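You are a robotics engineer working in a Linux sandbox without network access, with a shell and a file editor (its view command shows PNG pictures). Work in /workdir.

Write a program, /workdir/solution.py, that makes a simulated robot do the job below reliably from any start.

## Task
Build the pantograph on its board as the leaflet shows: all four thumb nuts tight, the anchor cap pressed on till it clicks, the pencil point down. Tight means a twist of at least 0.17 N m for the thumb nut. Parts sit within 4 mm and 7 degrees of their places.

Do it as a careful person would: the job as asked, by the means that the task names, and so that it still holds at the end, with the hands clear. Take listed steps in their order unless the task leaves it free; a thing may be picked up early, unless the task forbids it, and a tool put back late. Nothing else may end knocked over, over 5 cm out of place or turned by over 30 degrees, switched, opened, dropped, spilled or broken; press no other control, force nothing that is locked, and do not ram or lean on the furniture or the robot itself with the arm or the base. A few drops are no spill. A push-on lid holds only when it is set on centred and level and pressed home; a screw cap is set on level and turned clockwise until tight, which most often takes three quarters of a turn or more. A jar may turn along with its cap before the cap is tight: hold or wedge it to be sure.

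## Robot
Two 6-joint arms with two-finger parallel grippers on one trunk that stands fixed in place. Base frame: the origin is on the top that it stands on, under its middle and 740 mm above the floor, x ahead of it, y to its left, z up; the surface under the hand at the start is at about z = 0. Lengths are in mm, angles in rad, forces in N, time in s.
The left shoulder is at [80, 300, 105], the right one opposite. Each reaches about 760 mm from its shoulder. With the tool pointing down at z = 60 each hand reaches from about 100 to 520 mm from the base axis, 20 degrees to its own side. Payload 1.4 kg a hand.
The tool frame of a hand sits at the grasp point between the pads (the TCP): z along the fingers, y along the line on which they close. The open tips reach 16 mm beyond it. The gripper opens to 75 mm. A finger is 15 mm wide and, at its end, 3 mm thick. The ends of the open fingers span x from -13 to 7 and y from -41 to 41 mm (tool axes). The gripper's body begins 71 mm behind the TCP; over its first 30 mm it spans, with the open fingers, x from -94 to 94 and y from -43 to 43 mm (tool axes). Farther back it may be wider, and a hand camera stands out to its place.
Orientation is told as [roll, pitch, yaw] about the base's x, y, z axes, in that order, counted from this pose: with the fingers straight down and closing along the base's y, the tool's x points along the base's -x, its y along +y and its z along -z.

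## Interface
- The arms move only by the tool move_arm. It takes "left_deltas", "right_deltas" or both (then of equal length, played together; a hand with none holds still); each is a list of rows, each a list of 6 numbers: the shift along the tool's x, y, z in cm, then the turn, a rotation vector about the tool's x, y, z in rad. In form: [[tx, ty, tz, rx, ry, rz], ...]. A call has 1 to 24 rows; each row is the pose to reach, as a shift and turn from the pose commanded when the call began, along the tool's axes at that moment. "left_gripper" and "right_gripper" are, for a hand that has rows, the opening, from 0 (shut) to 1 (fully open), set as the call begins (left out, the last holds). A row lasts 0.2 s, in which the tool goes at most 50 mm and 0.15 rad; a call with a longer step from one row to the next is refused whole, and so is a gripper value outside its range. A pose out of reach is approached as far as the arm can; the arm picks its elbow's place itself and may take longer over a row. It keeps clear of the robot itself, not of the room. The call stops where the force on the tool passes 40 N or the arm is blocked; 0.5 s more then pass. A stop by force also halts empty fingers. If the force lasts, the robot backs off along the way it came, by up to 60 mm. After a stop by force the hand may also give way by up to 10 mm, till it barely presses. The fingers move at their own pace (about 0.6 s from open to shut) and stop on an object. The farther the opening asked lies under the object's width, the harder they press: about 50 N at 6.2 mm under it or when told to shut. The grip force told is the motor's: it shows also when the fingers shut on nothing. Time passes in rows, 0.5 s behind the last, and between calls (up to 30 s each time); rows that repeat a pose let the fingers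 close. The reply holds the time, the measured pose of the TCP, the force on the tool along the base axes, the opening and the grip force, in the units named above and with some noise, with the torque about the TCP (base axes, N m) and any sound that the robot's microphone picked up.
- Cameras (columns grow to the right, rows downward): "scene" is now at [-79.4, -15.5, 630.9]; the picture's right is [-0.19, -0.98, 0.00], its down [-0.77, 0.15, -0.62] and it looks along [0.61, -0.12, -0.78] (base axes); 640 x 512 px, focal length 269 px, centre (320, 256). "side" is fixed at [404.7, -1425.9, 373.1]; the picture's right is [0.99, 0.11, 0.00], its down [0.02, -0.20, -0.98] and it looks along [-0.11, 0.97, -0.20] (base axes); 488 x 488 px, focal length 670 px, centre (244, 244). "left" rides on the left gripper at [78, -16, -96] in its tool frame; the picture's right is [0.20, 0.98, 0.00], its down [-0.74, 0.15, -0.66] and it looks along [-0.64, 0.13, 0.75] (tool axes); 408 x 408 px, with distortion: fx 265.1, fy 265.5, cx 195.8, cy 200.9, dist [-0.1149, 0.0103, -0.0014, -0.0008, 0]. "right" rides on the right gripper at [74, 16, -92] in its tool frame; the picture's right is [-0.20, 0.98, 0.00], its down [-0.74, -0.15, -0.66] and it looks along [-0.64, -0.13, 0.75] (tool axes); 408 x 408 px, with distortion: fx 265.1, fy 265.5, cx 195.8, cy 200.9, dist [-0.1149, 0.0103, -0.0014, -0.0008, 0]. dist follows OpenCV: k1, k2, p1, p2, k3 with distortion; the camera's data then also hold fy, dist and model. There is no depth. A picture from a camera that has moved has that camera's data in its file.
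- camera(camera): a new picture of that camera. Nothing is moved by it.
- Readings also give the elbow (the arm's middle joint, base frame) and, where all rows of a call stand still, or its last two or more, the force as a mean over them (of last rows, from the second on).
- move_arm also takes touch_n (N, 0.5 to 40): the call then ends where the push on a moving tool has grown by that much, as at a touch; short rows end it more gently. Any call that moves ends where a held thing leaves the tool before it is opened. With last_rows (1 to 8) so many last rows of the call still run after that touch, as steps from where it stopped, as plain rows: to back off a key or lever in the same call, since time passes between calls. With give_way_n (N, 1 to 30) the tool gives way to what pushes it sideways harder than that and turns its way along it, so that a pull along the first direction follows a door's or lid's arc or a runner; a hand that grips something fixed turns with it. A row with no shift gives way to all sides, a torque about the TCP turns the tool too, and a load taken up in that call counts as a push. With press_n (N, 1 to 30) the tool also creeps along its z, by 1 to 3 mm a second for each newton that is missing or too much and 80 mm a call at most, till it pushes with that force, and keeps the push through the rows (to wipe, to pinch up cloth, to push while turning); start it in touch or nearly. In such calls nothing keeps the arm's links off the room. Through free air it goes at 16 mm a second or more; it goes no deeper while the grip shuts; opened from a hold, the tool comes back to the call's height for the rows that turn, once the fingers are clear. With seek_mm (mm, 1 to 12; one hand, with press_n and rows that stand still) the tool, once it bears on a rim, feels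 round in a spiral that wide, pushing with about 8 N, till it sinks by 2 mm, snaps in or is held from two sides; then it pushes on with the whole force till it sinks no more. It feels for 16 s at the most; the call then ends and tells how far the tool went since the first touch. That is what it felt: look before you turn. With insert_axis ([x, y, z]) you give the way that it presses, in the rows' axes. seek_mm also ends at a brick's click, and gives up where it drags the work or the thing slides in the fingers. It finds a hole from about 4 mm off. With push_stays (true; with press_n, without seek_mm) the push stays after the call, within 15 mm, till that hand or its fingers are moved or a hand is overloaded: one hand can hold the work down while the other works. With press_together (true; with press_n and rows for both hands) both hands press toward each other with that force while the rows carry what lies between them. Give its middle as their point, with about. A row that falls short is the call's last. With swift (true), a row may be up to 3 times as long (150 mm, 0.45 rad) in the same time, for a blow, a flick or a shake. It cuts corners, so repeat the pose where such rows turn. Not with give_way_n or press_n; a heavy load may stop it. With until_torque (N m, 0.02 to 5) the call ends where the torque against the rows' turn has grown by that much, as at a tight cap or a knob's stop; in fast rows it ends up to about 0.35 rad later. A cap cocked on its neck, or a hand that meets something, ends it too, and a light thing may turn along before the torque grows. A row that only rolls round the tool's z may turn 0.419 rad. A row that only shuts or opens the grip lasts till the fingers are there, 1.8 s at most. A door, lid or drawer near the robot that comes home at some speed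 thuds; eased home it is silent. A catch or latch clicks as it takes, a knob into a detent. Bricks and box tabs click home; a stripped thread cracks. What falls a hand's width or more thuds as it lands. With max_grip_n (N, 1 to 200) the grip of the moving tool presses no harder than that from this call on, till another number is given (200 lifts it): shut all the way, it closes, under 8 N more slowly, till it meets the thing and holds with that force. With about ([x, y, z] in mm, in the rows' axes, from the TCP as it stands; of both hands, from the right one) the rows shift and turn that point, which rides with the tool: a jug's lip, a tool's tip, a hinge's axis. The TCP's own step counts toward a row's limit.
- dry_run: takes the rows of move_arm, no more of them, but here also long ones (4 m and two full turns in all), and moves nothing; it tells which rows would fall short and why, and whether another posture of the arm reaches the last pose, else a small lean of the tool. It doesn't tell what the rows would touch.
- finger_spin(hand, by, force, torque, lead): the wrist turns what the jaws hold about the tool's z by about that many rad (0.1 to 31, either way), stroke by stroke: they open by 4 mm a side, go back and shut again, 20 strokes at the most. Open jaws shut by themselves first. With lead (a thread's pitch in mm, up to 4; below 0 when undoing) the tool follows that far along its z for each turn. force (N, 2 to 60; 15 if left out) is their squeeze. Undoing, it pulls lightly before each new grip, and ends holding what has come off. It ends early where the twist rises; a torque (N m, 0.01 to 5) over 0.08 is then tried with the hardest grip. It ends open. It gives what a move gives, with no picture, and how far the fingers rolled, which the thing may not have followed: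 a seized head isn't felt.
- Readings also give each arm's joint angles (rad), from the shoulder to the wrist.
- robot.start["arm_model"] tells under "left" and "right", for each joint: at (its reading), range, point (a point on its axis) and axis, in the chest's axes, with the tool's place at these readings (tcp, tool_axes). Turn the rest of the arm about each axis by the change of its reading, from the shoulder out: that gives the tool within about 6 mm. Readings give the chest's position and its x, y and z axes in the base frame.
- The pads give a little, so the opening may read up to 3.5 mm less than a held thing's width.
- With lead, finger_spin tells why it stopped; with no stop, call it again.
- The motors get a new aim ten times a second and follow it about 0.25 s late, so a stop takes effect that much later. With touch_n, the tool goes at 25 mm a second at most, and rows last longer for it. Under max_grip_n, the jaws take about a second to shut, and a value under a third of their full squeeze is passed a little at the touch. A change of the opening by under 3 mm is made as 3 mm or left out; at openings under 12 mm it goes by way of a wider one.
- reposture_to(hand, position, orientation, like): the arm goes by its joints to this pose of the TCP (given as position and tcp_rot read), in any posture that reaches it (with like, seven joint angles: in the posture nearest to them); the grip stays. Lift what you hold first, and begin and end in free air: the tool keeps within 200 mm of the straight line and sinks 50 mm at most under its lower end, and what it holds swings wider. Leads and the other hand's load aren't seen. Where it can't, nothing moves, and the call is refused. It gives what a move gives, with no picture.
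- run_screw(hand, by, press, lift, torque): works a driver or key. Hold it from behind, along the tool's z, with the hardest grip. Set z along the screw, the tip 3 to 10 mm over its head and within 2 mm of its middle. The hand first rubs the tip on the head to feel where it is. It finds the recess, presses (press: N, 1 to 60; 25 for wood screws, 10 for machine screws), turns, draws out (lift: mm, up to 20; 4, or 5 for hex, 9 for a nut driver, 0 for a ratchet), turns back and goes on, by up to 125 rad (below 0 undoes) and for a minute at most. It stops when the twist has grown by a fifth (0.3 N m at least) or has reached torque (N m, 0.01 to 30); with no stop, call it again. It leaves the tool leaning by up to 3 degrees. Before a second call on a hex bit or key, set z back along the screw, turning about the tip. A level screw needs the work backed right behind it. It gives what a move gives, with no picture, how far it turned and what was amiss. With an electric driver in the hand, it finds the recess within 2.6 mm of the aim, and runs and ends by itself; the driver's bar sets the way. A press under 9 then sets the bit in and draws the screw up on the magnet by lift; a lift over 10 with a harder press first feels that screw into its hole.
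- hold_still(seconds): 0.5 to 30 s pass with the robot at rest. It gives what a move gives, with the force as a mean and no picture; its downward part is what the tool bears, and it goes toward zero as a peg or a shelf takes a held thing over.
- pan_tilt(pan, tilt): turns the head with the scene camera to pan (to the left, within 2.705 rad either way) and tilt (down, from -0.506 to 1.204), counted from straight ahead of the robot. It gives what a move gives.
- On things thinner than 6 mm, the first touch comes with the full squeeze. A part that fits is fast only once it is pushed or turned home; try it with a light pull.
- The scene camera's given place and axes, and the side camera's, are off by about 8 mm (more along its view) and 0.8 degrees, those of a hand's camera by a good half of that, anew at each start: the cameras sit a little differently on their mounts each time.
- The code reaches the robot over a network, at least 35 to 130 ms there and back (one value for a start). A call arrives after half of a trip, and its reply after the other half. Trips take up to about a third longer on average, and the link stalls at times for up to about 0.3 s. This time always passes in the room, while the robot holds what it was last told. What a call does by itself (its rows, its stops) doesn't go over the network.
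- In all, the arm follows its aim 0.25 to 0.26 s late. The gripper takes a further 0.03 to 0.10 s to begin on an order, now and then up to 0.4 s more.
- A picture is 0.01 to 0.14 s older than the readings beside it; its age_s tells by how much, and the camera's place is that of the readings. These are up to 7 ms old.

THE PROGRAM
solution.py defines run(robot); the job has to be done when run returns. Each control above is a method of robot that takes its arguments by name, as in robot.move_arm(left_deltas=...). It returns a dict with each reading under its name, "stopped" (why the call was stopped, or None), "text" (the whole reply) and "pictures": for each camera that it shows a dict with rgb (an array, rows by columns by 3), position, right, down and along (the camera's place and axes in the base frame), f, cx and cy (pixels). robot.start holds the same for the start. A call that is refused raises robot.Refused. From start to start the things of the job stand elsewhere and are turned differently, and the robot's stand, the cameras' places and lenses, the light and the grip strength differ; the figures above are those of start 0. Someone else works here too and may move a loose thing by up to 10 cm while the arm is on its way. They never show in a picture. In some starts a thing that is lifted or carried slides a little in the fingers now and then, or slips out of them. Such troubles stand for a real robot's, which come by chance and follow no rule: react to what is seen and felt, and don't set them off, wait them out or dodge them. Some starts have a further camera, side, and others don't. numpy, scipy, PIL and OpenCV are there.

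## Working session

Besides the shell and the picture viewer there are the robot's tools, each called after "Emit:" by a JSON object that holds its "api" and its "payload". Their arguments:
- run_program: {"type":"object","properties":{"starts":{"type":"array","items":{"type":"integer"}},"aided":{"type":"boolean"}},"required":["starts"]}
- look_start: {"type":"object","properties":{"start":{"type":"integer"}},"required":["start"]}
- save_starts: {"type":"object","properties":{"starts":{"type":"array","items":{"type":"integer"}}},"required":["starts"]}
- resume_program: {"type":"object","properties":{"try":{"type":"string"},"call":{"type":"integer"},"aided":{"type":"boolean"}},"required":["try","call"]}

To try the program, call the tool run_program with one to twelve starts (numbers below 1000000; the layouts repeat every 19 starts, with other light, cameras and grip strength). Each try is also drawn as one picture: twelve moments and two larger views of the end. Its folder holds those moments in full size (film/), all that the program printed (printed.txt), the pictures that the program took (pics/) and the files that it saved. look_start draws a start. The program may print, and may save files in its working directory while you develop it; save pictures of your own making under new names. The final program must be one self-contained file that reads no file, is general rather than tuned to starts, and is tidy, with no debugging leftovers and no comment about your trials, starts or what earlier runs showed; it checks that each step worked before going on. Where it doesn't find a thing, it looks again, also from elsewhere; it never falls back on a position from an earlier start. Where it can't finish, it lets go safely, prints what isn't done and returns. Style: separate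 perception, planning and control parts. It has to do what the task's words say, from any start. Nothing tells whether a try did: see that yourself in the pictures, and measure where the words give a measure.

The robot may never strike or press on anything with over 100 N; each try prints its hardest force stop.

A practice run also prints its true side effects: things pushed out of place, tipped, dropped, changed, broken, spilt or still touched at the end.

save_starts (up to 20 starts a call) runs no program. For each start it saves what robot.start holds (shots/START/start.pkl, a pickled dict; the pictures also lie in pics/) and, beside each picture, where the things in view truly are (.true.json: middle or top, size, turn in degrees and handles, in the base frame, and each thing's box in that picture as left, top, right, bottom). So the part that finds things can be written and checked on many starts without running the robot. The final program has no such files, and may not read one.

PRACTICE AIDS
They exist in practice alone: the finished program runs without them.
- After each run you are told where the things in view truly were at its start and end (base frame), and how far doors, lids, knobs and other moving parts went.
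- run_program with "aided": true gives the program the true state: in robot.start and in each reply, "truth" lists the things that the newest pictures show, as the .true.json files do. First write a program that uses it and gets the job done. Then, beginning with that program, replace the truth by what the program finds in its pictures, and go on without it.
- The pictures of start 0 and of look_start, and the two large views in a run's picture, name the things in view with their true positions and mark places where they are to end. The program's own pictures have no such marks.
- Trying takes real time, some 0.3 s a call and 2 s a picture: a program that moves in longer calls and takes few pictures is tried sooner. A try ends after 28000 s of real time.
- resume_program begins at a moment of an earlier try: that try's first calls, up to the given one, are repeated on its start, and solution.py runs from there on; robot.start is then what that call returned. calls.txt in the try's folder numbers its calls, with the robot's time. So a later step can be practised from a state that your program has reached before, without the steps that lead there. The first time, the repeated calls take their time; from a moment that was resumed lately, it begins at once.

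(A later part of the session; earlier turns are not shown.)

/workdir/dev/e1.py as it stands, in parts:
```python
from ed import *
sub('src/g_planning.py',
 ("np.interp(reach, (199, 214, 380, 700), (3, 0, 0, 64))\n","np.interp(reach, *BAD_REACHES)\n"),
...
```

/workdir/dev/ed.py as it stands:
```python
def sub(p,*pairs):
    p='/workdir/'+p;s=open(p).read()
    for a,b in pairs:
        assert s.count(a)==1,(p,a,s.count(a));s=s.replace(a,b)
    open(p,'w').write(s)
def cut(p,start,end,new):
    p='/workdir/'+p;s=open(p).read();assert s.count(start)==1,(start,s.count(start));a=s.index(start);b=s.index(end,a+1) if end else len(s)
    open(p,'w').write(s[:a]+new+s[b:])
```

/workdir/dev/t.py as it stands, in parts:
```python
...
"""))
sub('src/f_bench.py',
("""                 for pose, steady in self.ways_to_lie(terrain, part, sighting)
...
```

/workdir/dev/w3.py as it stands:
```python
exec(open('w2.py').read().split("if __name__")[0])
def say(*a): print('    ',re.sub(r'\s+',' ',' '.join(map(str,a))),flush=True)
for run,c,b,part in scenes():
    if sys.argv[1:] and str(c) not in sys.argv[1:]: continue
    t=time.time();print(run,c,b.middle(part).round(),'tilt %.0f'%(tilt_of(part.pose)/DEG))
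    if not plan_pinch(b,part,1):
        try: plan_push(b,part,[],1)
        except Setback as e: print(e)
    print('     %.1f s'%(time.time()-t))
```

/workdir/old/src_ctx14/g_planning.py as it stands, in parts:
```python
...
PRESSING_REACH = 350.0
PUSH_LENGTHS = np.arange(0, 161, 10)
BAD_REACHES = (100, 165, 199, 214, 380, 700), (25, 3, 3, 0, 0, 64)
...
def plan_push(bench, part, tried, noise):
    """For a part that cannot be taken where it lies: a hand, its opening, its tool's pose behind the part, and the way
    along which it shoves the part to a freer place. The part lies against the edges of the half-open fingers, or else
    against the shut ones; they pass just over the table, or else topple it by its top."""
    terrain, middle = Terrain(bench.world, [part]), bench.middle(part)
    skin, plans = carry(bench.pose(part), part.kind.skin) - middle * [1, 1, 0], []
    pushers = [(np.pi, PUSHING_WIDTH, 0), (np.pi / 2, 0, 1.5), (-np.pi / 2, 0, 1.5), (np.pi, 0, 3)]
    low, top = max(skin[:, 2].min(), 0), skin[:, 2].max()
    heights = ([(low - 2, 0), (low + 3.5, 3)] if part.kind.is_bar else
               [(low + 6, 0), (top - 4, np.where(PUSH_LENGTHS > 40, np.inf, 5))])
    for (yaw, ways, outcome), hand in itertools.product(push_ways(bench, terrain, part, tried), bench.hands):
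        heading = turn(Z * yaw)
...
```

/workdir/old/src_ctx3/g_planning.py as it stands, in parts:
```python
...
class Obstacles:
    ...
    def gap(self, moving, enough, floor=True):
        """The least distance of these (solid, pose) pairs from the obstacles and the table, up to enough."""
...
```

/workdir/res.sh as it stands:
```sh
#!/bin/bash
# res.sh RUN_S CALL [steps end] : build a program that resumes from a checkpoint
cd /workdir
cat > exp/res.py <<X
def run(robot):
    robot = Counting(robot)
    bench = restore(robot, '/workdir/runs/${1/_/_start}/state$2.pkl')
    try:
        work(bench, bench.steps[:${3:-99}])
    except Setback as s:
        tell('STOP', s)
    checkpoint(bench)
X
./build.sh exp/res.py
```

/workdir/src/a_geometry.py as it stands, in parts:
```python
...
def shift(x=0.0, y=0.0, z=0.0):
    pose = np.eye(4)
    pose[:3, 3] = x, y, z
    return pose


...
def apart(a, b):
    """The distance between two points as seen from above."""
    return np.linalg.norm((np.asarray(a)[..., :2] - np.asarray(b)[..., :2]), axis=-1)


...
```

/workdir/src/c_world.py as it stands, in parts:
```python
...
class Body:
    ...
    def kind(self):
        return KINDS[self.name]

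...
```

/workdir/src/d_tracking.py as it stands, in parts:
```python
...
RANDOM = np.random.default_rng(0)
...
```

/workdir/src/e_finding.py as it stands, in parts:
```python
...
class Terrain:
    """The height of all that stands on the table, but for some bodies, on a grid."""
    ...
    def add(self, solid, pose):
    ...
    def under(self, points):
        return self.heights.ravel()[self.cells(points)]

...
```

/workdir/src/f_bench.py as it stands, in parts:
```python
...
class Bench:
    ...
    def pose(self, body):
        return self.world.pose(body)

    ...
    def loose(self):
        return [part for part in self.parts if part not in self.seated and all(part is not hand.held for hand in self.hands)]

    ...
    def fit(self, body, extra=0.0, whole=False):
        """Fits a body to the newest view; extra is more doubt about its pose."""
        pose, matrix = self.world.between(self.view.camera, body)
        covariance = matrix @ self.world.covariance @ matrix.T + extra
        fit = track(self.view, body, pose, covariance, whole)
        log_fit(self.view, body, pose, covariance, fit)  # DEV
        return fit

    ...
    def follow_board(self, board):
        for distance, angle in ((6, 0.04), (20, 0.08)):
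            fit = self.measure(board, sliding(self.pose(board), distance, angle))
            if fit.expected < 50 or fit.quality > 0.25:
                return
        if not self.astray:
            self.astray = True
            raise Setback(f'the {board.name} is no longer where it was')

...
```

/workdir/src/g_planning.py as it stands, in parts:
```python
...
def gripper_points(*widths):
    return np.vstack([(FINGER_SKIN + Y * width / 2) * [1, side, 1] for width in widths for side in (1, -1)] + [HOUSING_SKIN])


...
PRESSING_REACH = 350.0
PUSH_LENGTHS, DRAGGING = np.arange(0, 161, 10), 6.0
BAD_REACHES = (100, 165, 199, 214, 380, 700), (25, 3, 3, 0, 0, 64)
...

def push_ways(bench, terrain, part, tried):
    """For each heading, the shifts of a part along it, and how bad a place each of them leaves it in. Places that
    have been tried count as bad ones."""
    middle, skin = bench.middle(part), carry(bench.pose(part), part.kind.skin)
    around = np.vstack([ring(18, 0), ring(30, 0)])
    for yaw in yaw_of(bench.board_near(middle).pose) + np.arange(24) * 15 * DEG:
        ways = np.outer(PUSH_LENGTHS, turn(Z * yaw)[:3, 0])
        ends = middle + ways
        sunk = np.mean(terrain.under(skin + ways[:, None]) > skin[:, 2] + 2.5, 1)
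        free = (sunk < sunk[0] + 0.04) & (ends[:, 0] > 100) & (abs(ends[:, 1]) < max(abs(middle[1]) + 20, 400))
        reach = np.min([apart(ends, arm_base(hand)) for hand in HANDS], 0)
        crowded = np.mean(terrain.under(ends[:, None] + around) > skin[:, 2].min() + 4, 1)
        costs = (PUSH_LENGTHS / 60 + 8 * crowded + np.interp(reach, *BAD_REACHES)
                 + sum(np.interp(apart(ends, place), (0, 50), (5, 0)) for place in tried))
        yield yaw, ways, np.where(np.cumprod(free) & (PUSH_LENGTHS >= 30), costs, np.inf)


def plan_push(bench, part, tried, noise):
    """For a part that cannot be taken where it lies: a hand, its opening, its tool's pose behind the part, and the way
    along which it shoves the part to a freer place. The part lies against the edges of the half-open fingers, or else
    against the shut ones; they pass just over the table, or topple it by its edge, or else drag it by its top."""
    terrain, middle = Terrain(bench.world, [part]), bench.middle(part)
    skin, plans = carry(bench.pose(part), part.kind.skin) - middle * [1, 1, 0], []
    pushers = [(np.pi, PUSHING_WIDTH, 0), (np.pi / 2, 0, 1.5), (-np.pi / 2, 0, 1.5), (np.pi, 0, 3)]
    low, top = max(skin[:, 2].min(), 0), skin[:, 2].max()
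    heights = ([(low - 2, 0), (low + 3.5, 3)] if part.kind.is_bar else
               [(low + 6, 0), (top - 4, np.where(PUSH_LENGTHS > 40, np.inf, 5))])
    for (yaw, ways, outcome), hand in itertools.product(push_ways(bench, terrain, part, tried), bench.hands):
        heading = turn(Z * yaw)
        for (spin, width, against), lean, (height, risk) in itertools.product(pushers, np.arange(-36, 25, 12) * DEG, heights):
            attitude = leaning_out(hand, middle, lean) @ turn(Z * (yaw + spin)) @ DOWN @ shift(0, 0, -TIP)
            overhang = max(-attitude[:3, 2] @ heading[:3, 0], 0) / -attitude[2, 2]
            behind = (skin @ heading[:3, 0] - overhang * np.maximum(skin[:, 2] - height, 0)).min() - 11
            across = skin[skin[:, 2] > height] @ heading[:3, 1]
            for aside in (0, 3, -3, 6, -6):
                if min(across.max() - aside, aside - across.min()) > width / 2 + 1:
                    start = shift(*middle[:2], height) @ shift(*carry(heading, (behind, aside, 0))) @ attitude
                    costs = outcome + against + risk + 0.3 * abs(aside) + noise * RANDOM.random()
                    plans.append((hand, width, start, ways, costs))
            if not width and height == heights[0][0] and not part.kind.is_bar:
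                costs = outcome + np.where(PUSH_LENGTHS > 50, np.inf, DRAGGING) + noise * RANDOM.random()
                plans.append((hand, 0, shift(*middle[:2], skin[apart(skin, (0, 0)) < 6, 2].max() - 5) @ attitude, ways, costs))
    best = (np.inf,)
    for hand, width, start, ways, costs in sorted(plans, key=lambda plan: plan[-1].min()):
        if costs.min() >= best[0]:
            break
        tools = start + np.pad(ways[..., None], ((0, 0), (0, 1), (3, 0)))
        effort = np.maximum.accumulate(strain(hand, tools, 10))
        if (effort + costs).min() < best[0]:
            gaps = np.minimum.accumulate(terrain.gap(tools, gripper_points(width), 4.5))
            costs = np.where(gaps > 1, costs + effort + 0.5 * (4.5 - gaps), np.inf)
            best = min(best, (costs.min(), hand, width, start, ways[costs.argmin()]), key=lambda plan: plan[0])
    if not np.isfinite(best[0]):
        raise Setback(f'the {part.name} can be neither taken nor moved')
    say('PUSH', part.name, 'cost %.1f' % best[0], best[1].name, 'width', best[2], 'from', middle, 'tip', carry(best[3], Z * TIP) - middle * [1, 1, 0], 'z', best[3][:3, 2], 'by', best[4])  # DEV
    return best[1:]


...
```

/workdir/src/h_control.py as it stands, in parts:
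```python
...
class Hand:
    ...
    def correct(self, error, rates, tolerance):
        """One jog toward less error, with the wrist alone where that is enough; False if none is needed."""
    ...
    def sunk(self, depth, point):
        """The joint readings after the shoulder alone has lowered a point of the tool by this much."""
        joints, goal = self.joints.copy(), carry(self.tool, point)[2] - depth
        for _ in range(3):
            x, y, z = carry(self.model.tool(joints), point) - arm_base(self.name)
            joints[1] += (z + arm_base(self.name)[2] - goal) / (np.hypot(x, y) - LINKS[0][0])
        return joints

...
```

```bash
cd /workdir/dev; grep -h "PUSH\|PINCH\|pinched\|ADOPTED\|MOVED" ../runs/046_start88/log.txt ../runs/046_start90/log.txt | tr -s ' ' | cut -c1-220
```

```text
 62.9 c23 ADOPTED thumb nut true-est [-0.1 -0.1] low 18.0/18.0 tilt 0/0
 62.9 c23 PINCH thumb nut cost 0.6 right width 35 from [ 248.06 -411.34 27.5 ] axis [-0. 0. 1.] y [-0.17 0.98 0. ] z [ 0. 0. -1.] to [145. 30. 9.5]
 78.2 c33 pinched 23.4 56.8
 100.5 c43 ADOPTED thumb nut true-est [ 0.5 -0.8] low 0.0/0.0 tilt 0/0
 118.2 c48 ADOPTED thumb nut true-est [-0.5 -1.1] low -5.0/-0.0 tilt 90/90
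 118.2 c48 PUSH thumb nut cost 11.3 right width 0 from [ 228.12 -296.74 12.09] tip [ 0. 0. 19.2] z [ 0. 0. -1.] by [-10.15 48.96 0. ]
 154.1 c66 ADOPTED thumb nut true-est [ 1.1 -0.2] low -5.0/-0.0 tilt 90/90
 154.1 c66 PUSH thumb nut cost 12.3 right width 0 from [ 227.84 -288.58 12.09] tip [ 4.65 23.64 6. ] z [ 0. 0. -1.] by [ -34.51 -104.45 0. ]
 202.2 c93 ADOPTED thumb nut true-est [ 1.4 -0.4] low -5.0/-0.0 tilt 90/90
 202.2 c93 PUSH thumb nut cost 10.0 right width 12.0 from [ 225.07 -326.77 12.09] tip [-1.67 23.4 6. ] z [ 0. 0. -1.] by [ -1.71 -29.95 0. ]
 240.7 c108 ADOPTED thumb nut true-est [ 0.8 -0.9] low -5.0/-0.0 tilt 90/90
 240.7 c108 PUSH thumb nut cost 8.5 right width 12.0 from [ 221.92 -349.47 12.09] tip [ -1.37 -23.86 6. ] z [ 0. 0. -1.] by [ 2.87 49.92 0. ]
 270.9 c123 ADOPTED thumb nut true-est [1.9 1.7] low -5.0/-0.0 tilt 90/90
 270.9 c123 PUSH thumb nut cost 7.7 right width 12.0 from [ 216.75 -311.03 12.1 ] tip [ -4.24 -21.55 6. ] z [ 0. 0. -1.] by [ 8.61 149.75 0. ]
 335.5 c154 ADOPTED thumb nut true-est [-0.9 1. ] low -5.0/-0.0 tilt 90/90
 335.5 c154 PUSH thumb nut cost 7.3 right width 0 from [ 225.38 -202.76 12.09] tip [ 3.68 -23.81 6. ] z [ 0. 0. -1.] by [-24.7 86.54 0. ]
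 376.8 c172 ADOPTED thumb nut true-est [ 1.8 -0.6] low -5.0/0.0 tilt 90/90
 376.8 c172 PINCH thumb nut cost 6.4 left width 36 from [ 226.93 -159.24 12.1 ] axis [-0.8 0.6 0. ] y [-0. -1. 0.] z [ 0. 0. -1.] to [115. -30. 12.1]
 418.8 c190 pinched 13.3 56.9
 458.2 c205 ADOPTED thumb nut true-est [-1.8 0.4] low -6.0/0.6 tilt 53/52
 458.2 c205 PINCH thumb nut cost 3.0 right width 37 from [ 459.86 -505.79 12.87] axis [0.77 0.14 0.62] y [ 0.34 0.94 -0.01] z [ 0.09 -0.05 -0.99] to [115. -90. 12.29]
 475.3 c215 pinched 25.4 56.9
 502.8 c227 ADOPTED thumb nut true-est [0.6 1.6] low 0.0/-0.0 tilt 0/0
 65.5 c26 ADOPTED thumb nut true-est [2.2 1.1] low -6.0/-0.8 tilt 53/52
 65.5 c26 PINCH thumb nut cost 5.4 right width 37 from [ 196.88 -402.57 11.51] axis [-0.77 0.16 0.61] y [-0.34 0.94 0. ] z [ 0. 0. -1.] to [115. 30. 11.51]
 82.2 c36 pinched 25.2 52.0
 109.4 c47 ADOPTED thumb nut true-est [ 0.2 -1.3] low 0.0/-0.0 tilt 0/0
 127.5 c53 ADOPTED thumb nut true-est [ 1.1 -3.2] low -5.0/-0.0 tilt 90/90
 127.5 c53 PINCH thumb nut cost 9.3 left width 36 from [ 188.08 -204.14 12.09] axis [-1. -0.04 -0. ] y [-0.18 -0.94 0.28] z [ 0.08 -0.3 -0.95] to [145. 90. 12.09]
 176.5 c75 pinched 0.0 39.6
 222.7 c89 ADOPTED thumb nut true-est [ 0.8 -1.9] low -5.0/-0.0 tilt 90/90
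 222.7 c89 PUSH thumb nut cost 11.0 right width 0 from [ 189.96 -209.53 12.09] tip [ 0. 0. 19.19] z [-0.17 -0.12 -0.98] by [-21.66 33.63 0. ]
 260.8 c108 ADOPTED thumb nut true-est [ 0.6 -0.5] low -5.0/-0.0 tilt 90/90
 260.8 c108 PUSH thumb nut cost 10.1 left width 0 from [ 187.22 -204.7 12.09] tip [ 5.58 -27.21 6. ] z [ 0.1 -0.39 -0.91] by [-30.55 95.22 0. ]
 346.5 c142 ADOPTED thumb nut true-est [2.5 0.1] low -5.0/-0.0 tilt 90/90
 346.5 c142 PINCH thumb nut cost 6.4 left width 37 from [ 173.69 -127.1 12.08] axis [-1. 0.02 -0. ] y [ 0.34 -0.94 0. ] z [ 0. 0. -1.] to [145. 90. 12.08]
 372.5 c157 pinched 23.8 51.8
 398.1 c168 ADOPTED thumb nut true-est [ 0.1 -0.9] low -5.0/-0.0 tilt 90/90
```

```bash
cd /workdir/dev; cat > w4.py <<'E'
import glob,re,collections
for f in sorted(glob.glob('/workdir/runs/04[1-6]_*/log.txt')):
    sus=[];n=0;moved=set()
    lines=open(f).read().splitlines()
    for l in lines:
        m=re.match(r'\s*[\d.]+ c(\d+) MOVED (.*board)',l)
        if m: moved.add(int(m[1]))
        m=re.match(r'\s*[\d.]+ c(\d+)\s+look \d+ ([lr]): (.*)',l)
        if not m: continue
        n+=1;first={};last={}
        for x in m[3].split('; '):
            k=re.match(r'(!?)(\w*board) (\d+) q([\d.]+)',x)
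            if k: first.setdefault(k[2],(int(k[3]),float(k[4])));last[k[2]]=(k[1],int(k[3]),float(k[4]))
        for b,(e,q) in first.items():
            if e>=20 and q<0.3 and last[b][0]: sus.append('%s%s:%s%d/%.2f'%(m[1],m[2],b[0]+b[1],e,q))
    print(f[14:25],n,len(sus),'MOVED',sorted(moved),' '.join(sus[:14]))
E
python w4.py | cut -c1-330
```

```text
041_start76 334 0 MOVED [34] 
041_start77 352 0 MOVED [] 
041_start78 362 0 MOVED [] 
041_start79 332 4 MOVED [298] 281l:ba54/0.27 374l:ba33/0.10 466l:ba35/0.20 637l:ba36/0.10
041_start81 416 0 MOVED [1510] 
041_start83 395 0 MOVED [909, 1389] 
041_start85 380 0 MOVED [39] 
041_start86 360 0 MOVED [] 
041_start88 396 0 MOVED [857, 950, 1511] 
041_start90 443 0 MOVED [100, 1190, 1194, 1230, 1232, 1302, 1320, 1643] 
041_start92 343 0 MOVED [] 
041_start93 334 0 MOVED [1163, 1165, 1172] 
045_start11 357 0 MOVED [95, 114] 
045_start21 359 0 MOVED [] 
045_start23 359 0 MOVED [1339] 
045_start24 353 0 MOVED [] 
045_start25 352 0 MOVED [] 
045_start79 290 7 MOVED [] 71l:bo42/0.02 73l:bo46/0.00 75l:bo36/0.03 77l:bo32/0.03 79l:bo20/0.05 81l:bo32/0.06 86l:bo61/0.02
045_start81 347 0 MOVED [1294] 
045_start83 360 0 MOVED [189] 
045_start88 402 0 MOVED [25, 883, 899, 901] 
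045_start90 402 0 MOVED [107, 111] 
045_start96 382 0 MOVED [] 
045_start97 364 0 MOVED [1212, 1266] 
046_start58 26 0 MOVED [] 
046_start61 28 0 MOVED [56, 104] 
046_start65 36 0 MOVED [] 
046_start70 20 0 MOVED [] 
046_start72 37 0 MOVED [71, 105] 
046_start73 36 8 MOVED [] 87r:pi44/0.02 89r:pi29/0.03 92r:pi36/0.00 94r:pi31/0.00 96r:pi30/0.00 103r:pi30/0.00 110r:pi44/0.04 112r:pi29/0.01
046_start75 21 0 MOVED [] 
046_start78 28 0 MOVED [68] 
046_start79 28 0 MOVED [] 
046_start85 28 0 MOVED [] 
046_start88 68 0 MOVED [] 
046_start90 39 0 MOVED [] 
```

```bash
cd /workdir; cat src/d_tracking.py
```

```text
# ======================================================================================================
# Perception: fitting a body's outline to a picture
# ======================================================================================================

def widened(mask, margin):
    return cv2.dilate(mask.astype(np.uint8), cv2.getStructuringElement(cv2.MORPH_ELLIPSE, (2 * margin + 1,) * 2)) > 0


class View:
    """A picture, with the body of the camera that took it."""

    def __init__(self, world, camera, picture):
        self.world, self.camera = world, camera
        self.info = {key: value for key, value in picture.items() if key != 'rgb'}  # DEV
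        self.image = cv2.GaussianBlur(picture['rgb'].astype(np.float32), (0, 0), 0.5) + 10
        self.tones = np.log(self.image) @ TONE_OF_RGB.T.astype(np.float32)
        self.size = np.array(self.image.shape[1::-1])
        self.focal = np.array([picture['f'], picture.get('fy', picture['f'])])
        self.centre = np.array([picture['cx'], picture['cy']])
        self.distortion = np.array(picture.get('dist', np.zeros(5)), float)
        self.clipped = self.image > 258
        self.glare = widened((self.image[..., :2] > (238, 230)).all(-1) & (self.tones[..., 1] < 0.065), 2)
        self.slopes = {}
        self.mask_fingers()

    def mask_fingers(self):
        self.hidden = self.cover([body for body in self.world.bodies if body.name in ('finger', 'palm')
                                  and body.parent is self.camera.parent], 3)

    def project(self, points):
        x, y = np.moveaxis(points[..., :2] / np.maximum(points[..., 2:], 1.0), -1, 0)
        k1, k2, p1, p2, _ = self.distortion
        square = np.minimum(x * x + y * y, 3.0)
        scale = 1 + k1 * square + k2 * square ** 2
        return np.stack([x * scale + 2 * p1 * x * y + p2 * (square + 2 * x * x),
                         y * scale + 2 * p2 * x * y + p1 * (square + 2 * y * y)], -1) * self.focal + self.centre

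    def rays(self, pixels):
        flat = cv2.undistortPoints(((pixels - self.centre) / self.focal).reshape(-1, 1, 2), np.eye(3), self.distortion)
        return unit(np.c_[flat[:, 0], np.ones(len(flat))])

    def pose_of(self, body):
        return inverse(self.world.pose(self.camera)) @ self.world.pose(body)

    def placed(self, but=None):
        """The bodies that are known, each with its pose from the camera."""
        return [(body, self.pose_of(body)) for body in self.world.bodies if body.known and body.solids and body is not but]

    def inside(self, pixels, margin=2):
        return ((pixels >= margin) & (pixels <= self.size - 1 - margin)).all(-1)

    def index(self, pixels):
        """The rows and columns of pixels."""
        return tuple(np.moveaxis(pixels.round().astype(int).clip(0, self.size - 1), -1, 0)[::-1])

    def shows(self, pixels):
        return self.inside(pixels) & ~self.hidden[self.index(pixels)]

    def silhouette(self, placed, margin):
        """The pixels that these (solid, pose) pairs take up."""
        mask = np.zeros(self.image.shape[:2], np.uint8)
        for solid, pose in placed:
            points = carry(pose, np.vstack([solid.vertices, solid.edges[:, 0]]))
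            if (points[:, 2] > 10).sum() > 2:
                pixels = self.project(points[points[:, 2] > 10]).clip(-3000, 3000)
                cv2.fillConvexPoly(mask, cv2.convexHull((pixels * 8).round().astype(np.int32)), 1, shift=3)
        return widened(mask, margin)

    def cover(self, bodies, margin, materials=range(len(MATERIALS))):
        return self.silhouette([(solid, pose) for body in bodies for pose in [self.pose_of(body)] for solid in body.solids
                                if solid.material in materials], margin)

    def cast(self, rays, placed):
        """For each ray the distance, the solid and the material that it meets first among (body, pose) pairs."""
        camera = self.world.pose(self.camera)
        depth = camera[2, 3] / np.maximum(-rays @ camera[2, :3], 1e-4)
        hit, material = np.zeros(len(rays), np.int64), np.zeros(len(rays), int)
        for body, pose in placed:
            eye, local = place_of(inverse(pose)), rays @ pose[:3, :3]
            for solid in body.solids:
                offset = solid.middle - eye
                near = np.flatnonzero(offset @ offset - np.maximum(local @ offset, 0) ** 2 < solid.radius ** 2)
                if len(near):
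                    rate = local[near] @ solid.planes[:, :3].T
                    reach = -(solid.planes[:, :3] @ eye + solid.planes[:, 3]) / np.where(rate == 0, 1e-12, rate)
                    enter, leave = np.where(rate < 0, reach, 0).max(1), np.where(rate >= 0, reach, np.inf).min(1)
                    first = (enter < leave) & (enter < depth[near])
                    near = near[first]
                    depth[near], hit[near], material[near] = enter[first], id(solid), solid.material
        return depth, hit, material

    def slope(self, scale):
        """The step in tone across each pixel, along the columns and the rows, at this scale."""
        if scale not in self.slopes:
            soft = cv2.GaussianBlur(self.tones, (0, 0), scale)
            gain = 2.5 * np.hypot(scale, 1.0) / 8
            self.slopes[scale] = np.concatenate([cv2.Sobel(soft, -1, 1, 0), cv2.Sobel(soft, -1, 0, 1)], -1) * gain
        return self.slopes[scale]


class Outline:
    """The points of a body's silhouette that a view should show, each with the change of tone across it as it is
    without and with glare. With whole, what rides on the body counts as a part of it. A round part's outline
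    tells nothing of its spin."""

    def __init__(self, view, body, pose, whole=False):
        self.view, self.own = view, body.name == 'finger'
        freedoms = np.r_[np.ones(5), body.name not in KINDS or body.kind.turns > 0]
        self.telling = np.outer(freedoms, freedoms)
        eye = place_of(inverse(pose))
        members = [(body, np.eye(4))] + [(other, other.pose) for other in view.world.bodies if whole and other.parent is body]
        solids, frames = zip(*[(solid, frame) for member, frame in members for solid in member.solids if solid.weight])
        edges = np.vstack([solid.edges @ frame[:3, :3].T + np.outer([1, 0, 0, 0], place_of(frame))
                           for solid, frame in zip(solids, frames)])
        owner = np.repeat(np.arange(len(solids)), [len(solid.edges) for solid in solids])
        facing = np.einsum('nfk,nk->nf', edges[:, 2:], eye - edges[:, 0]) > 0
        spots = carry(pose, edges[:, 0])
        keep = (facing[:, 0] != facing[:, 1]) & (spots[:, 2] > 25) & view.inside(view.project(spots), -25)
        edges, owner = edges[keep], owner[keep]
        self.points, self.tangents, self.outward = edges[:, 0], edges[:, 1], edges[:, 2] + edges[:, 3]
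        self.weights, self.contrast = np.zeros(0), np.zeros((2, 0, 3))
        if not len(edges):
            return
        pixels, normals = self.trace(pose)
        placed = [(other, pose @ inverse(view.pose_of(body)) @ view.pose_of(other) if other is body or other.rides_on(body)
                   else view.pose_of(other)) for other in view.world.bodies if other.known and other.solids]
        probes = pixels + np.array([-0.6, 0.6, 3.0, -2.2])[:, None, None] * normals
        depth, hit, material = (part.reshape(4, -1) for part in view.cast(view.rays(probes), placed))
        distance = np.linalg.norm(self.points - eye, axis=1)
        flat = np.array([solid.flat for solid in solids])[owner]
        step = np.array([table[material[0]] - table[material[1]] for table in (TONE_TABLE, GLARE_TABLE)])
        if self.own:
            step[:] = TONES['gripper']
        strength = (step ** 2) @ TONE_TRUST
        contrast = (step * TONE_TRUST) / np.maximum(strength, 0.02)[..., None]
        stray = np.maximum(*[np.abs(((TONE_TABLE[material[far]] - TONE_TABLE[material[near]]) * contrast[0]).sum(1))
                             for near, far in ((1, 2), (0, 3))])
        keep = ((hit[0] == np.array([id(solid) for solid in solids])[owner]) & (material[0] != material[1])
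                & (depth[1] > distance * 0.985) & (stray < 0.45) & (strength[0] > 0.02))
        resting = ~flat & (depth[1] < distance + 1.5)
        weights = np.array([solid.weight for solid in solids])[owner] * np.where(resting | (stray > 0), 0.3, 1.0)
        self.points, self.tangents, self.outward = self.points[keep], self.tangents[keep], self.outward[keep]
        self.weights, self.contrast = weights[keep], contrast[:, keep]
        self.dev = [solids[k] for k in owner[keep]], resting[keep]  # DEV

    def trace(self, pose):
        """Where the points fall in the picture, and the outward normals there."""
        project = self.view.project
        pixels = project(carry(pose, self.points))
        normals = unit(project(carry(pose, self.points + 0.1 * self.tangents)) - pixels)[:, ::-1] * [1, -1]
        out = project(carry(pose, self.points + 0.1 * self.outward)) - pixels
        return pixels, normals * np.where((normals * out).sum(1) < 0, -1, 1)[:, None]

    def motion(self, pose):
        """How a twist of the body moves the points in the picture (n x 2 x 6)."""
        project = self.view.project
        pixels = project(carry(pose, self.points))
        along = np.stack([project(carry(pose, self.points + 0.1 * axis)) - pixels for axis in (X, Y, Z)], -1) / 0.1
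        return np.concatenate([along, np.cross(self.points[:, None], along)], -1)

    def visible(self, pixels):
        return self.view.inside(pixels) if self.own else self.view.shows(pixels)

    def search(self, pose, covariance, random):
        """The pose within the covariance at which the outline meets the picture's edges best, by sampling."""
        subset = random.permutation(len(self.points))[:90]
        values, vectors = np.linalg.eigh(covariance)
        root = vectors * np.sqrt(np.maximum(values, 0))
        pixels, normals = (part[subset] for part in self.trace(pose))
        motion = self.motion(pose)[subset] @ root
        wanted = -(normals[:, :, None] * self.contrast[:, subset, None]).reshape(2, -1, 6).astype(np.float32)
        reach = np.sqrt(np.mean(np.sum(motion ** 2, (1, 2))))
        if reach < 1.5:
            return pose
        rates, axes = np.linalg.eigh(np.einsum('nij,nik->jk', motion, motion) / len(subset))
        draws = np.vstack([np.zeros(6), random.normal(size=(int(np.clip(reach * 120, 300, 3000)), 6))])
        for scale in [scale for scale in (4, 2) if reach > 2.5 * scale] + [1, 1]:
            moved = pixels + np.einsum('nij,kj->kni', motion, draws)
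            index = self.view.index(moved)
            responses = np.einsum('kni,vni->vkn', self.view.slope(scale)[index], wanted).clip(-0.3, 0.8)
            response = np.where(self.view.glare[index], responses.max(0), responses[0])
            score = np.where(self.visible(moved), response, 0.15) @ self.weights[subset] / self.weights[subset].sum()
            best = draws[np.argsort(0.008 * (draws ** 2).sum(1) - score)[:15]]
            jitter = axes * np.minimum(0.5, 0.8 * scale / np.sqrt(np.maximum(rates, 1e-9)))
            draws = np.vstack([best, np.repeat(best, 50, 0) + random.normal(size=(750, 6)) @ jitter.T])
        return pose @ pose_of(root @ best[0])

    def measure(self, pose, reach):
        """For each point whether it can be seen, whether an edge lies within reach, and how far outward. An edge that
        is not found where the picture is overexposed does not count."""
        pixels, normals = self.trace(pose)
        steps = np.arange(-reach - 2, reach + 2.01, 0.5)
        lines = pixels[:, None] + steps[:, None] * normals[:, None]
        beside = pixels[:, None] + np.array([-2, 0, 2])[:, None] * normals[:, None]
        seen, washed_out = self.visible(beside).all(1), self.view.clipped[self.view.index(beside)].any(-1).sum(1) > 1
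        profile = np.mean([cv2.remap(self.view.image, (lines + side * normals[:, None, ::-1] * [1, -1]).astype(np.float32),
                                     None, cv2.INTER_LINEAR, borderMode=cv2.BORDER_REPLICATE) for side in (-0.8, 0, 0.8)], 0)
        inner, outer, steps, index = profile[:, :-6], profile[:, 6:], steps[3:-3], np.arange(len(profile))
        responses = np.einsum('nsk,vnk->vns', np.log(inner / outer), self.contrast @ TONE_OF_RGB)
        responses[1] *= self.view.glare[self.view.index(lines[:, 3:-3])]
        glaring = (responses[0].max(1).clip(0) < responses[1].max(1).clip(0, 0.45)).astype(int)
        response, channels = responses[glaring, index], self.contrast[glaring, index] @ TONE_OF_RGB
        peak = np.argmax(np.minimum(response, 1.5) * (1 - 0.35 * (steps / reach) ** 2) + 0.05 * response, 1)
        level = (inner + outer)[index, peak]
        linear = np.einsum('nsk,nk->ns', (profile[:, 1:-5] - profile[:, 5:-1]) / level[:, None], channels)
        close = np.abs(np.arange(len(steps)) - peak[:, None]) <= 2
        top = np.argmax(np.where(close, linear, -np.inf), 1).clip(1, len(steps) - 2)
        before, at, after = (linear[index, top + k] for k in (-1, 0, 1))
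        offset = steps[top] + 0.25 * np.clip((before - after) / np.minimum(before - 2 * at + after, -1e-6), -2, 2)
        found = seen & (response[index, peak] > 0.22) & (at >= np.maximum(before, after))
        return found | (seen & ~washed_out), found, offset, normals

    def fit(self, pose, prior, covariance, reaches):
        """Draws the outline onto the edges; gives the Fit."""
        stiffness = np.zeros((7, 7))
        stiffness[:6, :6] = np.linalg.inv(covariance + spread(*[1e-2] * 3, *[1e-4] * 3))
        stiffness[6, 6] = 1 / 0.25 ** 2
        for reach in reaches:
            seen, found, offset, normals = self.measure(pose, reach)
            rows = np.c_[np.einsum('ni,nij->nj', normals, self.motion(pose)), np.ones(len(offset))]
            weights = self.weights * found / max(1.0, (self.weights * found).sum() / 40)
            pull, step = np.r_[twist_of(inverse(pose) @ prior), 0], np.zeros(7)
            for scale in (reach / 2, reach / 3, reach / 4, reach / 4):
                trust = weights / (1 + ((offset - rows @ step) / scale) ** 2) / (0.15 * reach + 0.1) ** 2
                normal, slope = rows.T @ (rows * trust[:, None]), rows.T @ (trust * offset)
                step = np.linalg.solve(normal + stiffness, slope + stiffness @ pull)
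            pose = pose @ pose_of(step[:6])
        good = found & (np.abs(offset - rows @ step) < 0.9)
        share = normal[:6, 6] / (normal[6, 6] + stiffness[6, 6])
        information = (normal[:6, :6] - np.outer(share, normal[6, :6])) * self.telling
        rest = slope[:6] - share * slope[6] - information @ step[:6]
        free = np.linalg.solve(information + spread(*[0.5] * 3, *[20] * 3), rest * np.diag(self.telling))
        return Fit(pose, pose @ pose_of(free), information, self.weights @ good, self.weights @ seen)


class Fit:
    """pose heeds the prior, seen only the picture. support and expected are weighted counts of outline points."""

    def __init__(self, pose, seen=None, information=None, support=0.0, expected=0.0):
        self.pose, self.seen, self.information, self.support, self.expected = pose, seen, information, support, expected
        self.quality = support / (expected + 1)
        self.good = support > 8 and self.quality > 0.55


RANDOM = np.random.default_rng(0)


def track(view, body, pose, covariance, whole=False):
    """Fits the body to the picture from a pose in the camera's frame and that pose's covariance."""
    outline = Outline(view, body, pose, whole)
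    if len(outline.points) < 6:
        return Fit(pose)
    covariance = covariance * outline.telling
    fit = outline.fit(outline.search(pose, covariance, RANDOM), pose, covariance, (4, 3))
    outline = Outline(view, body, fit.pose, whole)
    return outline.fit(fit.pose, pose, covariance, (3, 2, 2)) if len(outline.points) >= 6 else Fit(pose)
```

```bash
cd /workdir/dev; cat > /tmp/e3.py <<'E'
from ed import *
sub('src/f_bench.py',
('''            if fit.expected < 50 or fit.quality > 0.25:
''','''            if fit.support > 0.3 * fit.expected - 5:
'''))
sub('src/g_planning.py',
('''                costs = outcome + np.where(PUSH_LENGTHS > 50, np.inf, DRAGGING) + noise * RANDOM.random()
''','''                rolling = abs(bench.pose(part)[:3, 2] @ heading[:3, 1])
                costs = outcome + np.where(PUSH_LENGTHS > 50, np.inf, 6 + 8 * rolling) + noise * RANDOM.random()
'''),
('''PUSH_LENGTHS, DRAGGING = np.arange(0, 161, 10), 6.0''','''PUSH_LENGTHS = np.arange(0, 161, 10)'''))
E
PYTHONPATH=/workdir/dev python /tmp/e3.py; cd ..
./res.sh 045_79 1054 12; tail -3 runs/045_start79/calls.txt
```

```text
2734 solution.py
1052 2112.0 s move_arm
1053 2113.1 s pan_tilt
1054 2113.1 s camera
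```

Emit:
{"api": "resume_program", "payload": {"try": "045_start79", "call": 1054, "aided": true}}

```text
start 79: the program ran to its end; ended at 2702 s after 269 calls; force stops 0; side effects: none; picture: runs/047_start79/film.png
truly, at the start (base frame, mm): pantograph board middle [280.0, 183.0, 23.0], turned -87.0 degrees; pivot middle [304.0, -69.0, 34.0], turned -96.0 degrees; pivot middle [409.0, -215.0, 21.0], turned 145.0 degrees; pivot middle [293.0, -180.0, 34.0], turned -96.0 degrees; tracer pivot middle [287.0, -236.0, 34.0], turned -96.0 degrees; plain long bar middle [369.0, 540.0, 30.0], turned -87.0 degrees; socket bar middle [313.0, 537.0, 37.0], turned -87.0 degrees; short bar middle [257.0, 533.0, 30.0], turned -87.0 degrees; short bar middle [202.0, 530.0, 30.0], turned -87.0 degrees; thick pencil middle [363.0, -188.0, 44.0], turned -96.0 degrees; thumb nut middle [238.0, -41.0, 25.0], turned 129.0 degrees; thumb nut middle [253.0, -167.0, 25.0], turned -90.0 degrees; thumb nut middle [349.0, -274.0, 25.0], turned -152.0 degrees; thumb nut middle [202.0, -273.0, 11.0], turned 179.0 degrees; anchor cap middle [250.0, -281.0, 9.0], turned 56.0 degrees; leaflet middle [546.0, 186.0, 133.0], turned -86.0 degrees
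truly, at the end (base frame, mm): pantograph board middle [248.0, 224.0, 23.0], turned -88.0 degrees; pivot middle [321.0, 226.0, 32.0], turned 26.0 degrees; pivot middle [251.0, 291.0, 33.0], turned -94.0 degrees; pivot middle [256.0, 157.0, 32.0], turned 26.0 degrees; tracer pivot middle [187.0, 222.0, 33.0], turned -35.0 degrees; plain long bar middle [251.0, 291.0, 34.0], turned 137.0 degrees; socket bar middle [256.0, 157.0, 48.0], turned -133.0 degrees; short bar middle [221.0, 189.0, 33.0], turned 137.0 degrees; short bar middle [219.0, 256.0, 42.0], turned -133.0 degrees; thick pencil middle [363.0, -188.0, 44.0], turned -96.0 degrees; thumb nut middle [256.0, 157.0, 52.0], turned -142.0 degrees; thumb nut middle [321.0, 226.0, 52.0], turned 131.0 degrees; thumb nut middle [252.0, 291.0, 53.0], turned 40.0 degrees; thumb nut middle [187.0, 222.0, 53.0], turned 112.0 degrees; anchor cap middle [251.0, -279.0, 9.0], turned 56.0 degrees; bar board middle [285.0, 535.0, 13.0], turned -87.0 degrees
2702 DONE thumb nut on the tracer pivot 0
```

```bash
cd /workdir/dev; grep -h "PUSH\|PINCH\|pinched\|ADOPTED\|MOVED\|PLAN\|line up\|offset\|sunk\|SEATED\|NOT IN\|SETBACK" ../runs/047_start79/log.txt | tr -s ' ' | cut -c1-220
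```

```text
2129.6 c1060 ADOPTED thumb nut true-est [-1.1 2.9] low -6.0/-0.7 tilt 38/37
2129.6 c1060 PUSH thumb nut cost 13.7 right width 0 from [ 231.3 -274.92 10.49] tip [ 0. 0. 11.79] z [ 0. 0. -1.] by [ 8.48 -49.28 0. ]
2173.6 c1080 ADOPTED thumb nut true-est [-0.1 1.3] low -6.0/0.2 tilt 34/34
2173.6 c1080 PUSH thumb nut cost 17.6 right width 0 from [ 231.29 -274.34 11.39] tip [ 0. 0. 12.71] z [-0.21 -0.03 -0.98] by [ -4.56 -49.79 0. ]
2192.9 c1091 MOVED pivot board [-1.84 0.07 0.07 0.83 -0.09 -1.03]
2218.3 c1100 ADOPTED thumb nut true-est [-1.4 1.5] low -5.0/-0.4 tilt 33/49
2218.3 c1100 PUSH thumb nut cost 19.4 right width 12.0 from [ 231.62 -272.71 11.63] tip [-9.47 20.52 19.69] z [ 0. 0. -1.] by [ 16.76 -36.32 0. ]
2254.5 c1115 ADOPTED thumb nut true-est [0. 0.6] low 0.0/-0.0 tilt 0/0
2254.5 c1115 PLAN thumb nut cost 13.1 take 1.0 direct 13.4 right relay grip [ 0. 0. 19.] lean -0 q [-0.21 -0.33 0.96 -0.59 0.02 -1.85] [ 1.4 0.45 0.11 -0.53 0.04 0.21]
2326.4 c1146 ADOPTED thumb nut true-est [-0.4 0.2] low 0.0/-0.1 tilt 0/0
2326.4 c1146 PLAN thumb nut cost 6.8 take 1.9 direct 6.8 left final grip [ 6. 0. 20.11] lean 30 q [-1.05 0.54 0.18 -0.34 -0.4 0.73] [ 0.3 -0.27 0.92 -0.37 -0.46 1.01]
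2354.7 c1164 offset [ 0.6 -0.92 16.67 -0.09 -4.75 0. ] true-est [0. 0.] low 61.0/61.7 tilt 0/0
2354.7 c1164 line up [ 3.03 0.98 0. 26.08 -96.37 0.83]
2356.3 c1165 line up [ -0.62 -1.35 0. -11.6 -8.12 1.35]
2357.7 c1166 line up [ 0.18 -1.34 0. -8.26 1.02 0.9 ]
2358.8 c1168 offset [ 2.45 -2.72 16.23 -73.86 -52.14 0. ] true-est [0.5 0.1] low 59.0/60.7 tilt 5/5
2358.8 c1168 line up [ 0.38 -0.4 0. -2.37 -2.63 0.71]
2360.4 c1170 offset [ 2.31 -2.78 16.14 -75.34 -52.26 -0. ] true-est [ 0.5 -0.7] low 59.0/60.6 tilt 5/5
2360.4 c1170 line up [ 0.33 -0.26 0. -2.37 -0.19 0.67]
2362.7 c1171 sunk 1.5
2362.7 c1172 offset [-0.18 -0.45 6.31 28.01 20.57 0. ] true-est [-0.6 -0.4] low 50.0/51.1 tilt 2/2
2376.3 c1178 SEATED thumb nut [-0.04 -0.29 6.08 14.49 4.1 -0. ] true-est [0.5 0.2] low 50.0/51.0 tilt 0/1
```

```bash
cd /workdir/dev; cat > /tmp/e4.py <<'E'
from ed import *
sub('src/g_planning.py',
('''            if not width and height == heights[0][0] and not part.kind.is_bar:
                rolling = abs(bench.pose(part)[:3, 2] @ heading[:3, 1])
                costs = outcome + np.where(PUSH_LENGTHS > 50, np.inf, 6 + 8 * rolling) + noise * RANDOM.random()
                plans.append((hand, 0, shift(*middle[:2], skin[apart(skin, (0, 0)) < 6, 2].max() - 5) @ attitude, ways, costs))
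''',''),
('''they pass just over the table, or topple it by its edge, or else drag it by its top."""''',
 '''they pass just over the table, or else topple it by its top."""'''),
('''def push_ways(bench, terrain, part, tried):
    """For each heading, the shifts of a part along it, and how bad a place each of them leaves it in. Places that
    have been tried count as bad ones."""''','''def push_ways(bench, terrain, firm, part, tried):
    """For each heading, the shifts of a part along it, and how bad a place each of them leaves it in. Places that
    have been tried count as bad ones. firm is the terrain without the things that may be shoved along."""'''),
('''        sunk = np.mean(terrain.under(skin + ways[:, None]) > skin[:, 2] + 2.5, 1)
        free = (sunk < sunk[0] + 0.04) & (ends[:, 0] > 100) & (abs(ends[:, 1]) < max(abs(middle[1]) + 20, 400))
''','''        sunk = np.mean([ground.under(skin + ways[:, None]) > skin[:, 2] + 2.5 for ground in (terrain, firm)], 2)
        shoving, blocked = np.cumsum(sunk > sunk[:, :1] + 0.04, 1) > 0
        free = ~blocked & (ends[:, 0] > 100) & (abs(ends[:, 1]) < max(abs(middle[1]) + 20, 400))
'''),
('''PUSH_LENGTHS / 60 + 8 * crowded + np.interp''','''PUSH_LENGTHS / 60 + 8 * crowded + 4 * shoving + np.interp'''),
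('''    terrain, middle = Terrain(bench.world, [part]), bench.middle(part)
    skin, plans =''','''    light = [other for other in bench.loose() if other.name in ('thumb nut', 'anchor cap') and other.parent is None]
    terrain, firm, middle = Terrain(bench.world, [part]), Terrain(bench.world, [part] + light), bench.middle(part)
    skin, plans ='''),
('''               [(low + 6, 0), (top - 4, np.where(PUSH_LENGTHS > 40, np.inf, 5))])''',
 '''               [(low + 6, 0)] + [(top - down, np.where(PUSH_LENGTHS > 40, np.inf, 9 - down)) for down in (4, 2)])'''),
('''push_ways(bench, terrain, part, tried), bench.hands)''','''push_ways(bench, terrain, firm, part, tried), bench.hands)'''),
('''            gaps = np.minimum.accumulate(terrain.gap(tools, gripper_points(width), 4.5))
''','''            points = gripper_points(width)
            gaps = np.minimum.accumulate(np.minimum(terrain.gap(tools[:1], points, 4.5), firm.gap(tools, points, 4.5)))
'''))
E
PYTHONPATH=/workdir/dev python /tmp/e4.py; sed -i 's/if n in KINDS or .board. in n: body.parent=None;body.pose=p/if n in KINDS or "board" in n: body.parent=None;body.pose=p/' w2.py; python w3.py 1007 1014 1021 1028 1035 818 870 891 1140 853
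```

```text
045_start79 1007 [ 232. -275.   11.] tilt 37
     PUSH thumb nut cost 10.0 right width 0 from [ 232.16 -274.83 10.58] tip [-25.19 2.89 6. ] z [-0.21 -0.03 -0.98] by [ 65.68 -24.21 0. ]
     4.8 s
045_start79 1014 [ 231. -274.   12.] tilt 41
     PUSH thumb nut cost 10.9 right width 0 from [ 230.96 -274.11 11.76] tip [-24.42 2.24 6.47] z [-0.21 -0.03 -0.98] by [49.79 -4.56 0. ]
     5.4 s
045_start79 1021 [ 231. -275.   11.] tilt 35
     PUSH thumb nut cost 10.1 right width 0 from [ 231.39 -274.84 10.79] tip [-25.23 2.9 6. ] z [-0.21 -0.03 -0.98] by [ 65.68 -24.21 0. ]
     5.0 s
045_start79 1028 [ 231. -275.   10.] tilt 37
     PUSH thumb nut cost 10.8 right width 0 from [ 231.37 -274.59 10.36] tip [-24.11 5.69 6. ] z [-0.21 -0.03 -0.98] by [ 65.68 -24.2 0. ]
     6.3 s
045_start79 1035 [ 231. -275.   10.] tilt 37
     PUSH thumb nut cost 10.3 right width 0 from [ 231.36 -275.16 10.14] tip [-24.17 2.21 6. ] z [-0.21 -0.03 -0.98] by [59.75 -5.47 0. ]
     5.1 s
045_start88 818 [ 229. -300.   12.] tilt 90
     PUSH thumb nut cost 10.0 right width 0 from [ 228.72 -299.92 12.1 ] tip [ -4.39 -22.97 6. ] z [ 0. 0. -1.] by [ 2.4 39.93 0. ]
     3.6 s
045_start90 870 [ 183. -234.   10.] tilt 0
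     PUSH thumb nut cost 12.2 right width 12.0 from [ 183.15 -234.17 9.5 ] tip [ 1.18 -23.78 6. ] z [-0.18 -0.1 -0.98] by [-2.99 59.93 0. ]
     2.8 s
045_start90 891 [ 176. -213.   10.] tilt 0
     PUSH thumb nut cost 6.4 left width 12.0 from [ 175.74 -212.8 9.5 ] tip [ 8.16 -25.33 6. ] z [ 0.09 -0.4 -0.91] by [-36.79 114.22 0. ]
     1.9 s
045_start90 1140 [ 191. -200.   12.] tilt 90
     PUSH thumb nut cost 11.1 right width 12.0 from [ 190.82 -200.01 12.1 ] tip [ 12.87 -19.92 20.2 ] z [ 0. 0. -1.] by [-21.7 33.6 0. ]
     3.9 s
041_start88 853 [ 229. -300.   12.] tilt 90
     PUSH thumb nut cost 10.3 right width 0 from [ 229.14 -299.59 12.1 ] tip [ -4.42 -22.91 6. ] z [ 0. 0. -1.] by [ 2.47 39.92 0. ]
     3.4 s
```

```bash
cd /workdir/dev; grep -h "SETBACK\|NOT IN\|SHORT\|STOPPED" ../runs/045_*/log.txt | grep -v "torque" | tr -s ' ' | cut -c1-250; echo; awk '$2>="c0" {c=substr($2,2)+0; if (c>=985 && c<=1032) print}' ../runs/045_start256/log.txt | grep -v "found" | tr -s ' ' | cut -c1-250
```

```text
 187.0 c96 NOT IN black pivot
 205.8 c114 NOT IN black pivot
1474.4 c790 STOPPED stopped in row 13 (right hand): the held thing left the tool; the commanded pose is now the measured one
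1474.4 c790 SETBACK the right arm was stopped: stopped in row 13 (right hand): the held thing left the tool; the commanded pose is
1966.3 c1002 SHORT ["right hand out of reach, approached as far as the arm can: row 1 (row 1: the arm can't take that pose from this posture; short by 0.0 mm and 0.07 rad)"] [ 0.02 0.12 0.52 -0.7 -0.33 -1.57]
1966.3 c1002 SETBACK the right arm has fallen short
2010.2 c1027 SETBACK the grip has missed
 173.8 c79 NOT IN black pivot
 179.7 c83 SETBACK the pantograph board is no longer where it was
1971.2 c1007 SETBACK the thumb nut can be neither taken nor moved
1991.1 c1014 SETBACK the thumb nut can be neither taken nor moved
2012.8 c1021 SETBACK the thumb nut can be neither taken nor moved
2033.2 c1028 SETBACK the thumb nut can be neither taken nor moved
2055.7 c1035 SETBACK the thumb nut can be neither taken nor moved
2075.7 c1042 SETBACK the thumb nut can be neither taken nor moved
2097.3 c1049 SETBACK the thumb nut can be neither taken nor moved
 593.8 c396 SETBACK the thumb nut could not be lined up
1040.0 c624 STOPPED stopped in row 7 (right hand): the held thing left the tool; the commanded pose is now the measured one
1040.0 c624 SETBACK the right arm was stopped: stopped in row 7 (right hand): the held thing left the tool; the commanded pose is 
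1476.7 c856 SETBACK the thumb nut is no longer where it was
 83.5 c28 SETBACK the black pivot is no longer where it was
2212.8 c1132 SHORT ["right hand out of reach, approached as far as the arm can: row 10 (row 10: the arm would meet the robot's body; short by 4.0 mm and 0.122 rad)"] [ 0.63 -0.44 0.77 -0.35 0.03 -0.35]
2212.8 c1132 SETBACK the right arm has fallen short
 742.6 c409 SETBACK the thumb nut is not in its place

1947.7 c987 look 987 r: thumb_nut 48 q0.64 d0.1/1; pivot_board 38 q0.97 d0.3/1
1947.7 c987 drift 0.2
1949.9 c989 look 989 r: thumb_nut 36 q0.95 d0.2/0; pivot_board 32 q0.97 d0.2/1; thumb_nut 34 q0.91 d0.3/0
1951.2 c990 drift 0.2
1953.4 c992 look 992 r: pivot_board 29 q0.97 d0.5/1; thumb_nut 33 q0.97 d0.5/1
1961.9 c999 look 999 r: pivot_board 29 q0.97 d0.2/0; thumb_nut 33 q0.97 d0.5/1
1961.9 c999 before grip true-est [0.6 0.6] low 0.0/-0.0 tilt 0/0
1964.5 c1001 gripped 0.0 38.5
1966.3 c1002 SHORT ["right hand out of reach, approached as far as the arm can: row 1 (row 1: the arm can't take that pose from this posture; short by 0.0 mm and 0.07 rad)"] [ 0.02 0.12 0.52 -0.7 -0.33 -1.57]
1966.3 c1002 SETBACK the right arm has fallen short
1974.1 c1007 look 1007 r: pivot_board 35 q0.89 d0.3/1
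1974.1 c1007 guesses 12 False 0.99 S0 z-0 [((0.95), 0.92)] | 0.95 u3 z0 [((0.97), 0.92)] | 0.95 u3 z0 [((0.98), 0.92)] | 0.95 u2 z0 [((0.98), 0.92)]
1981.8 c1009 look 1009 r: pivot_board 47 q0.91 d1.1/2
1981.8 c1009 guesses 12 False 0.90 S0 z0 [((0.95), 0.92), ((0.63), 0.86)] | 0.87 u4 z1 [((0.98), 0.92), ((0.7), 0.87)] | 0.86 u4 z1 [((0.98), 0.92), ((0.68), 0.87)] | 0.86 u5 z1 [((0.97), 0.92), ((0.66), 0.87)]
1981.8 c1009 ADOPTED thumb nut true-est [0.1 0.9] low 0.0/0.0 tilt 0/0
1981.8 c1009 PLAN thumb nut cost 9.7 take 5.8 direct 9.7 right final grip [-3.71 0. 20.23] lean -18 q [ 0.03 0.12 0.51 -0.69 -0.32 -1.57] [ 1.14 0.71 -0.51 -0.5 0.21 0.71]
1991.7 c1012 look 1012 r: thumb_nut 48 q0.59 d0.2/1; pivot_board 37 q0.97 d0.3/1
1991.7 c1012 drift 0.2
1994.1 c1014 look 1014 r: thumb_nut 36 q0.97 d0.3/1; pivot_board 32 q0.97 d0.4/1; thumb_nut 34 q0.94 d0.3/1
1995.5 c1015 drift 0.2
1997.7 c1017 look 1017 r: pivot_board 29 q0.97 d0.5/1; thumb_nut 33 q0.94 d0.5/0
2006.2 c1024 look 1024 r: pivot_board 29 q0.97 d0.2/0; thumb_nut 33 q0.94 d0.5/1
2006.2 c1024 before grip true-est [0.5 0.6] low 0.0/-0.0 tilt 0/0
2008.8 c1026 gripped 0.0 39.4
2010.2 c1027 SETBACK the grip has missed
2018.0 c1031 look 1031 r: pivot_board 40 q0.98 d0.4/1
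2018.0 c1031 guesses 12 False 0.98 S0 z-0 [((0.91), 0.93)] | 0.92 u0 z3 [((0.92), 0.92)] | 0.92 u1 z1 [((0.91), 0.93)] | 0.92 u1 z1 [((0.91), 0.93)]
```

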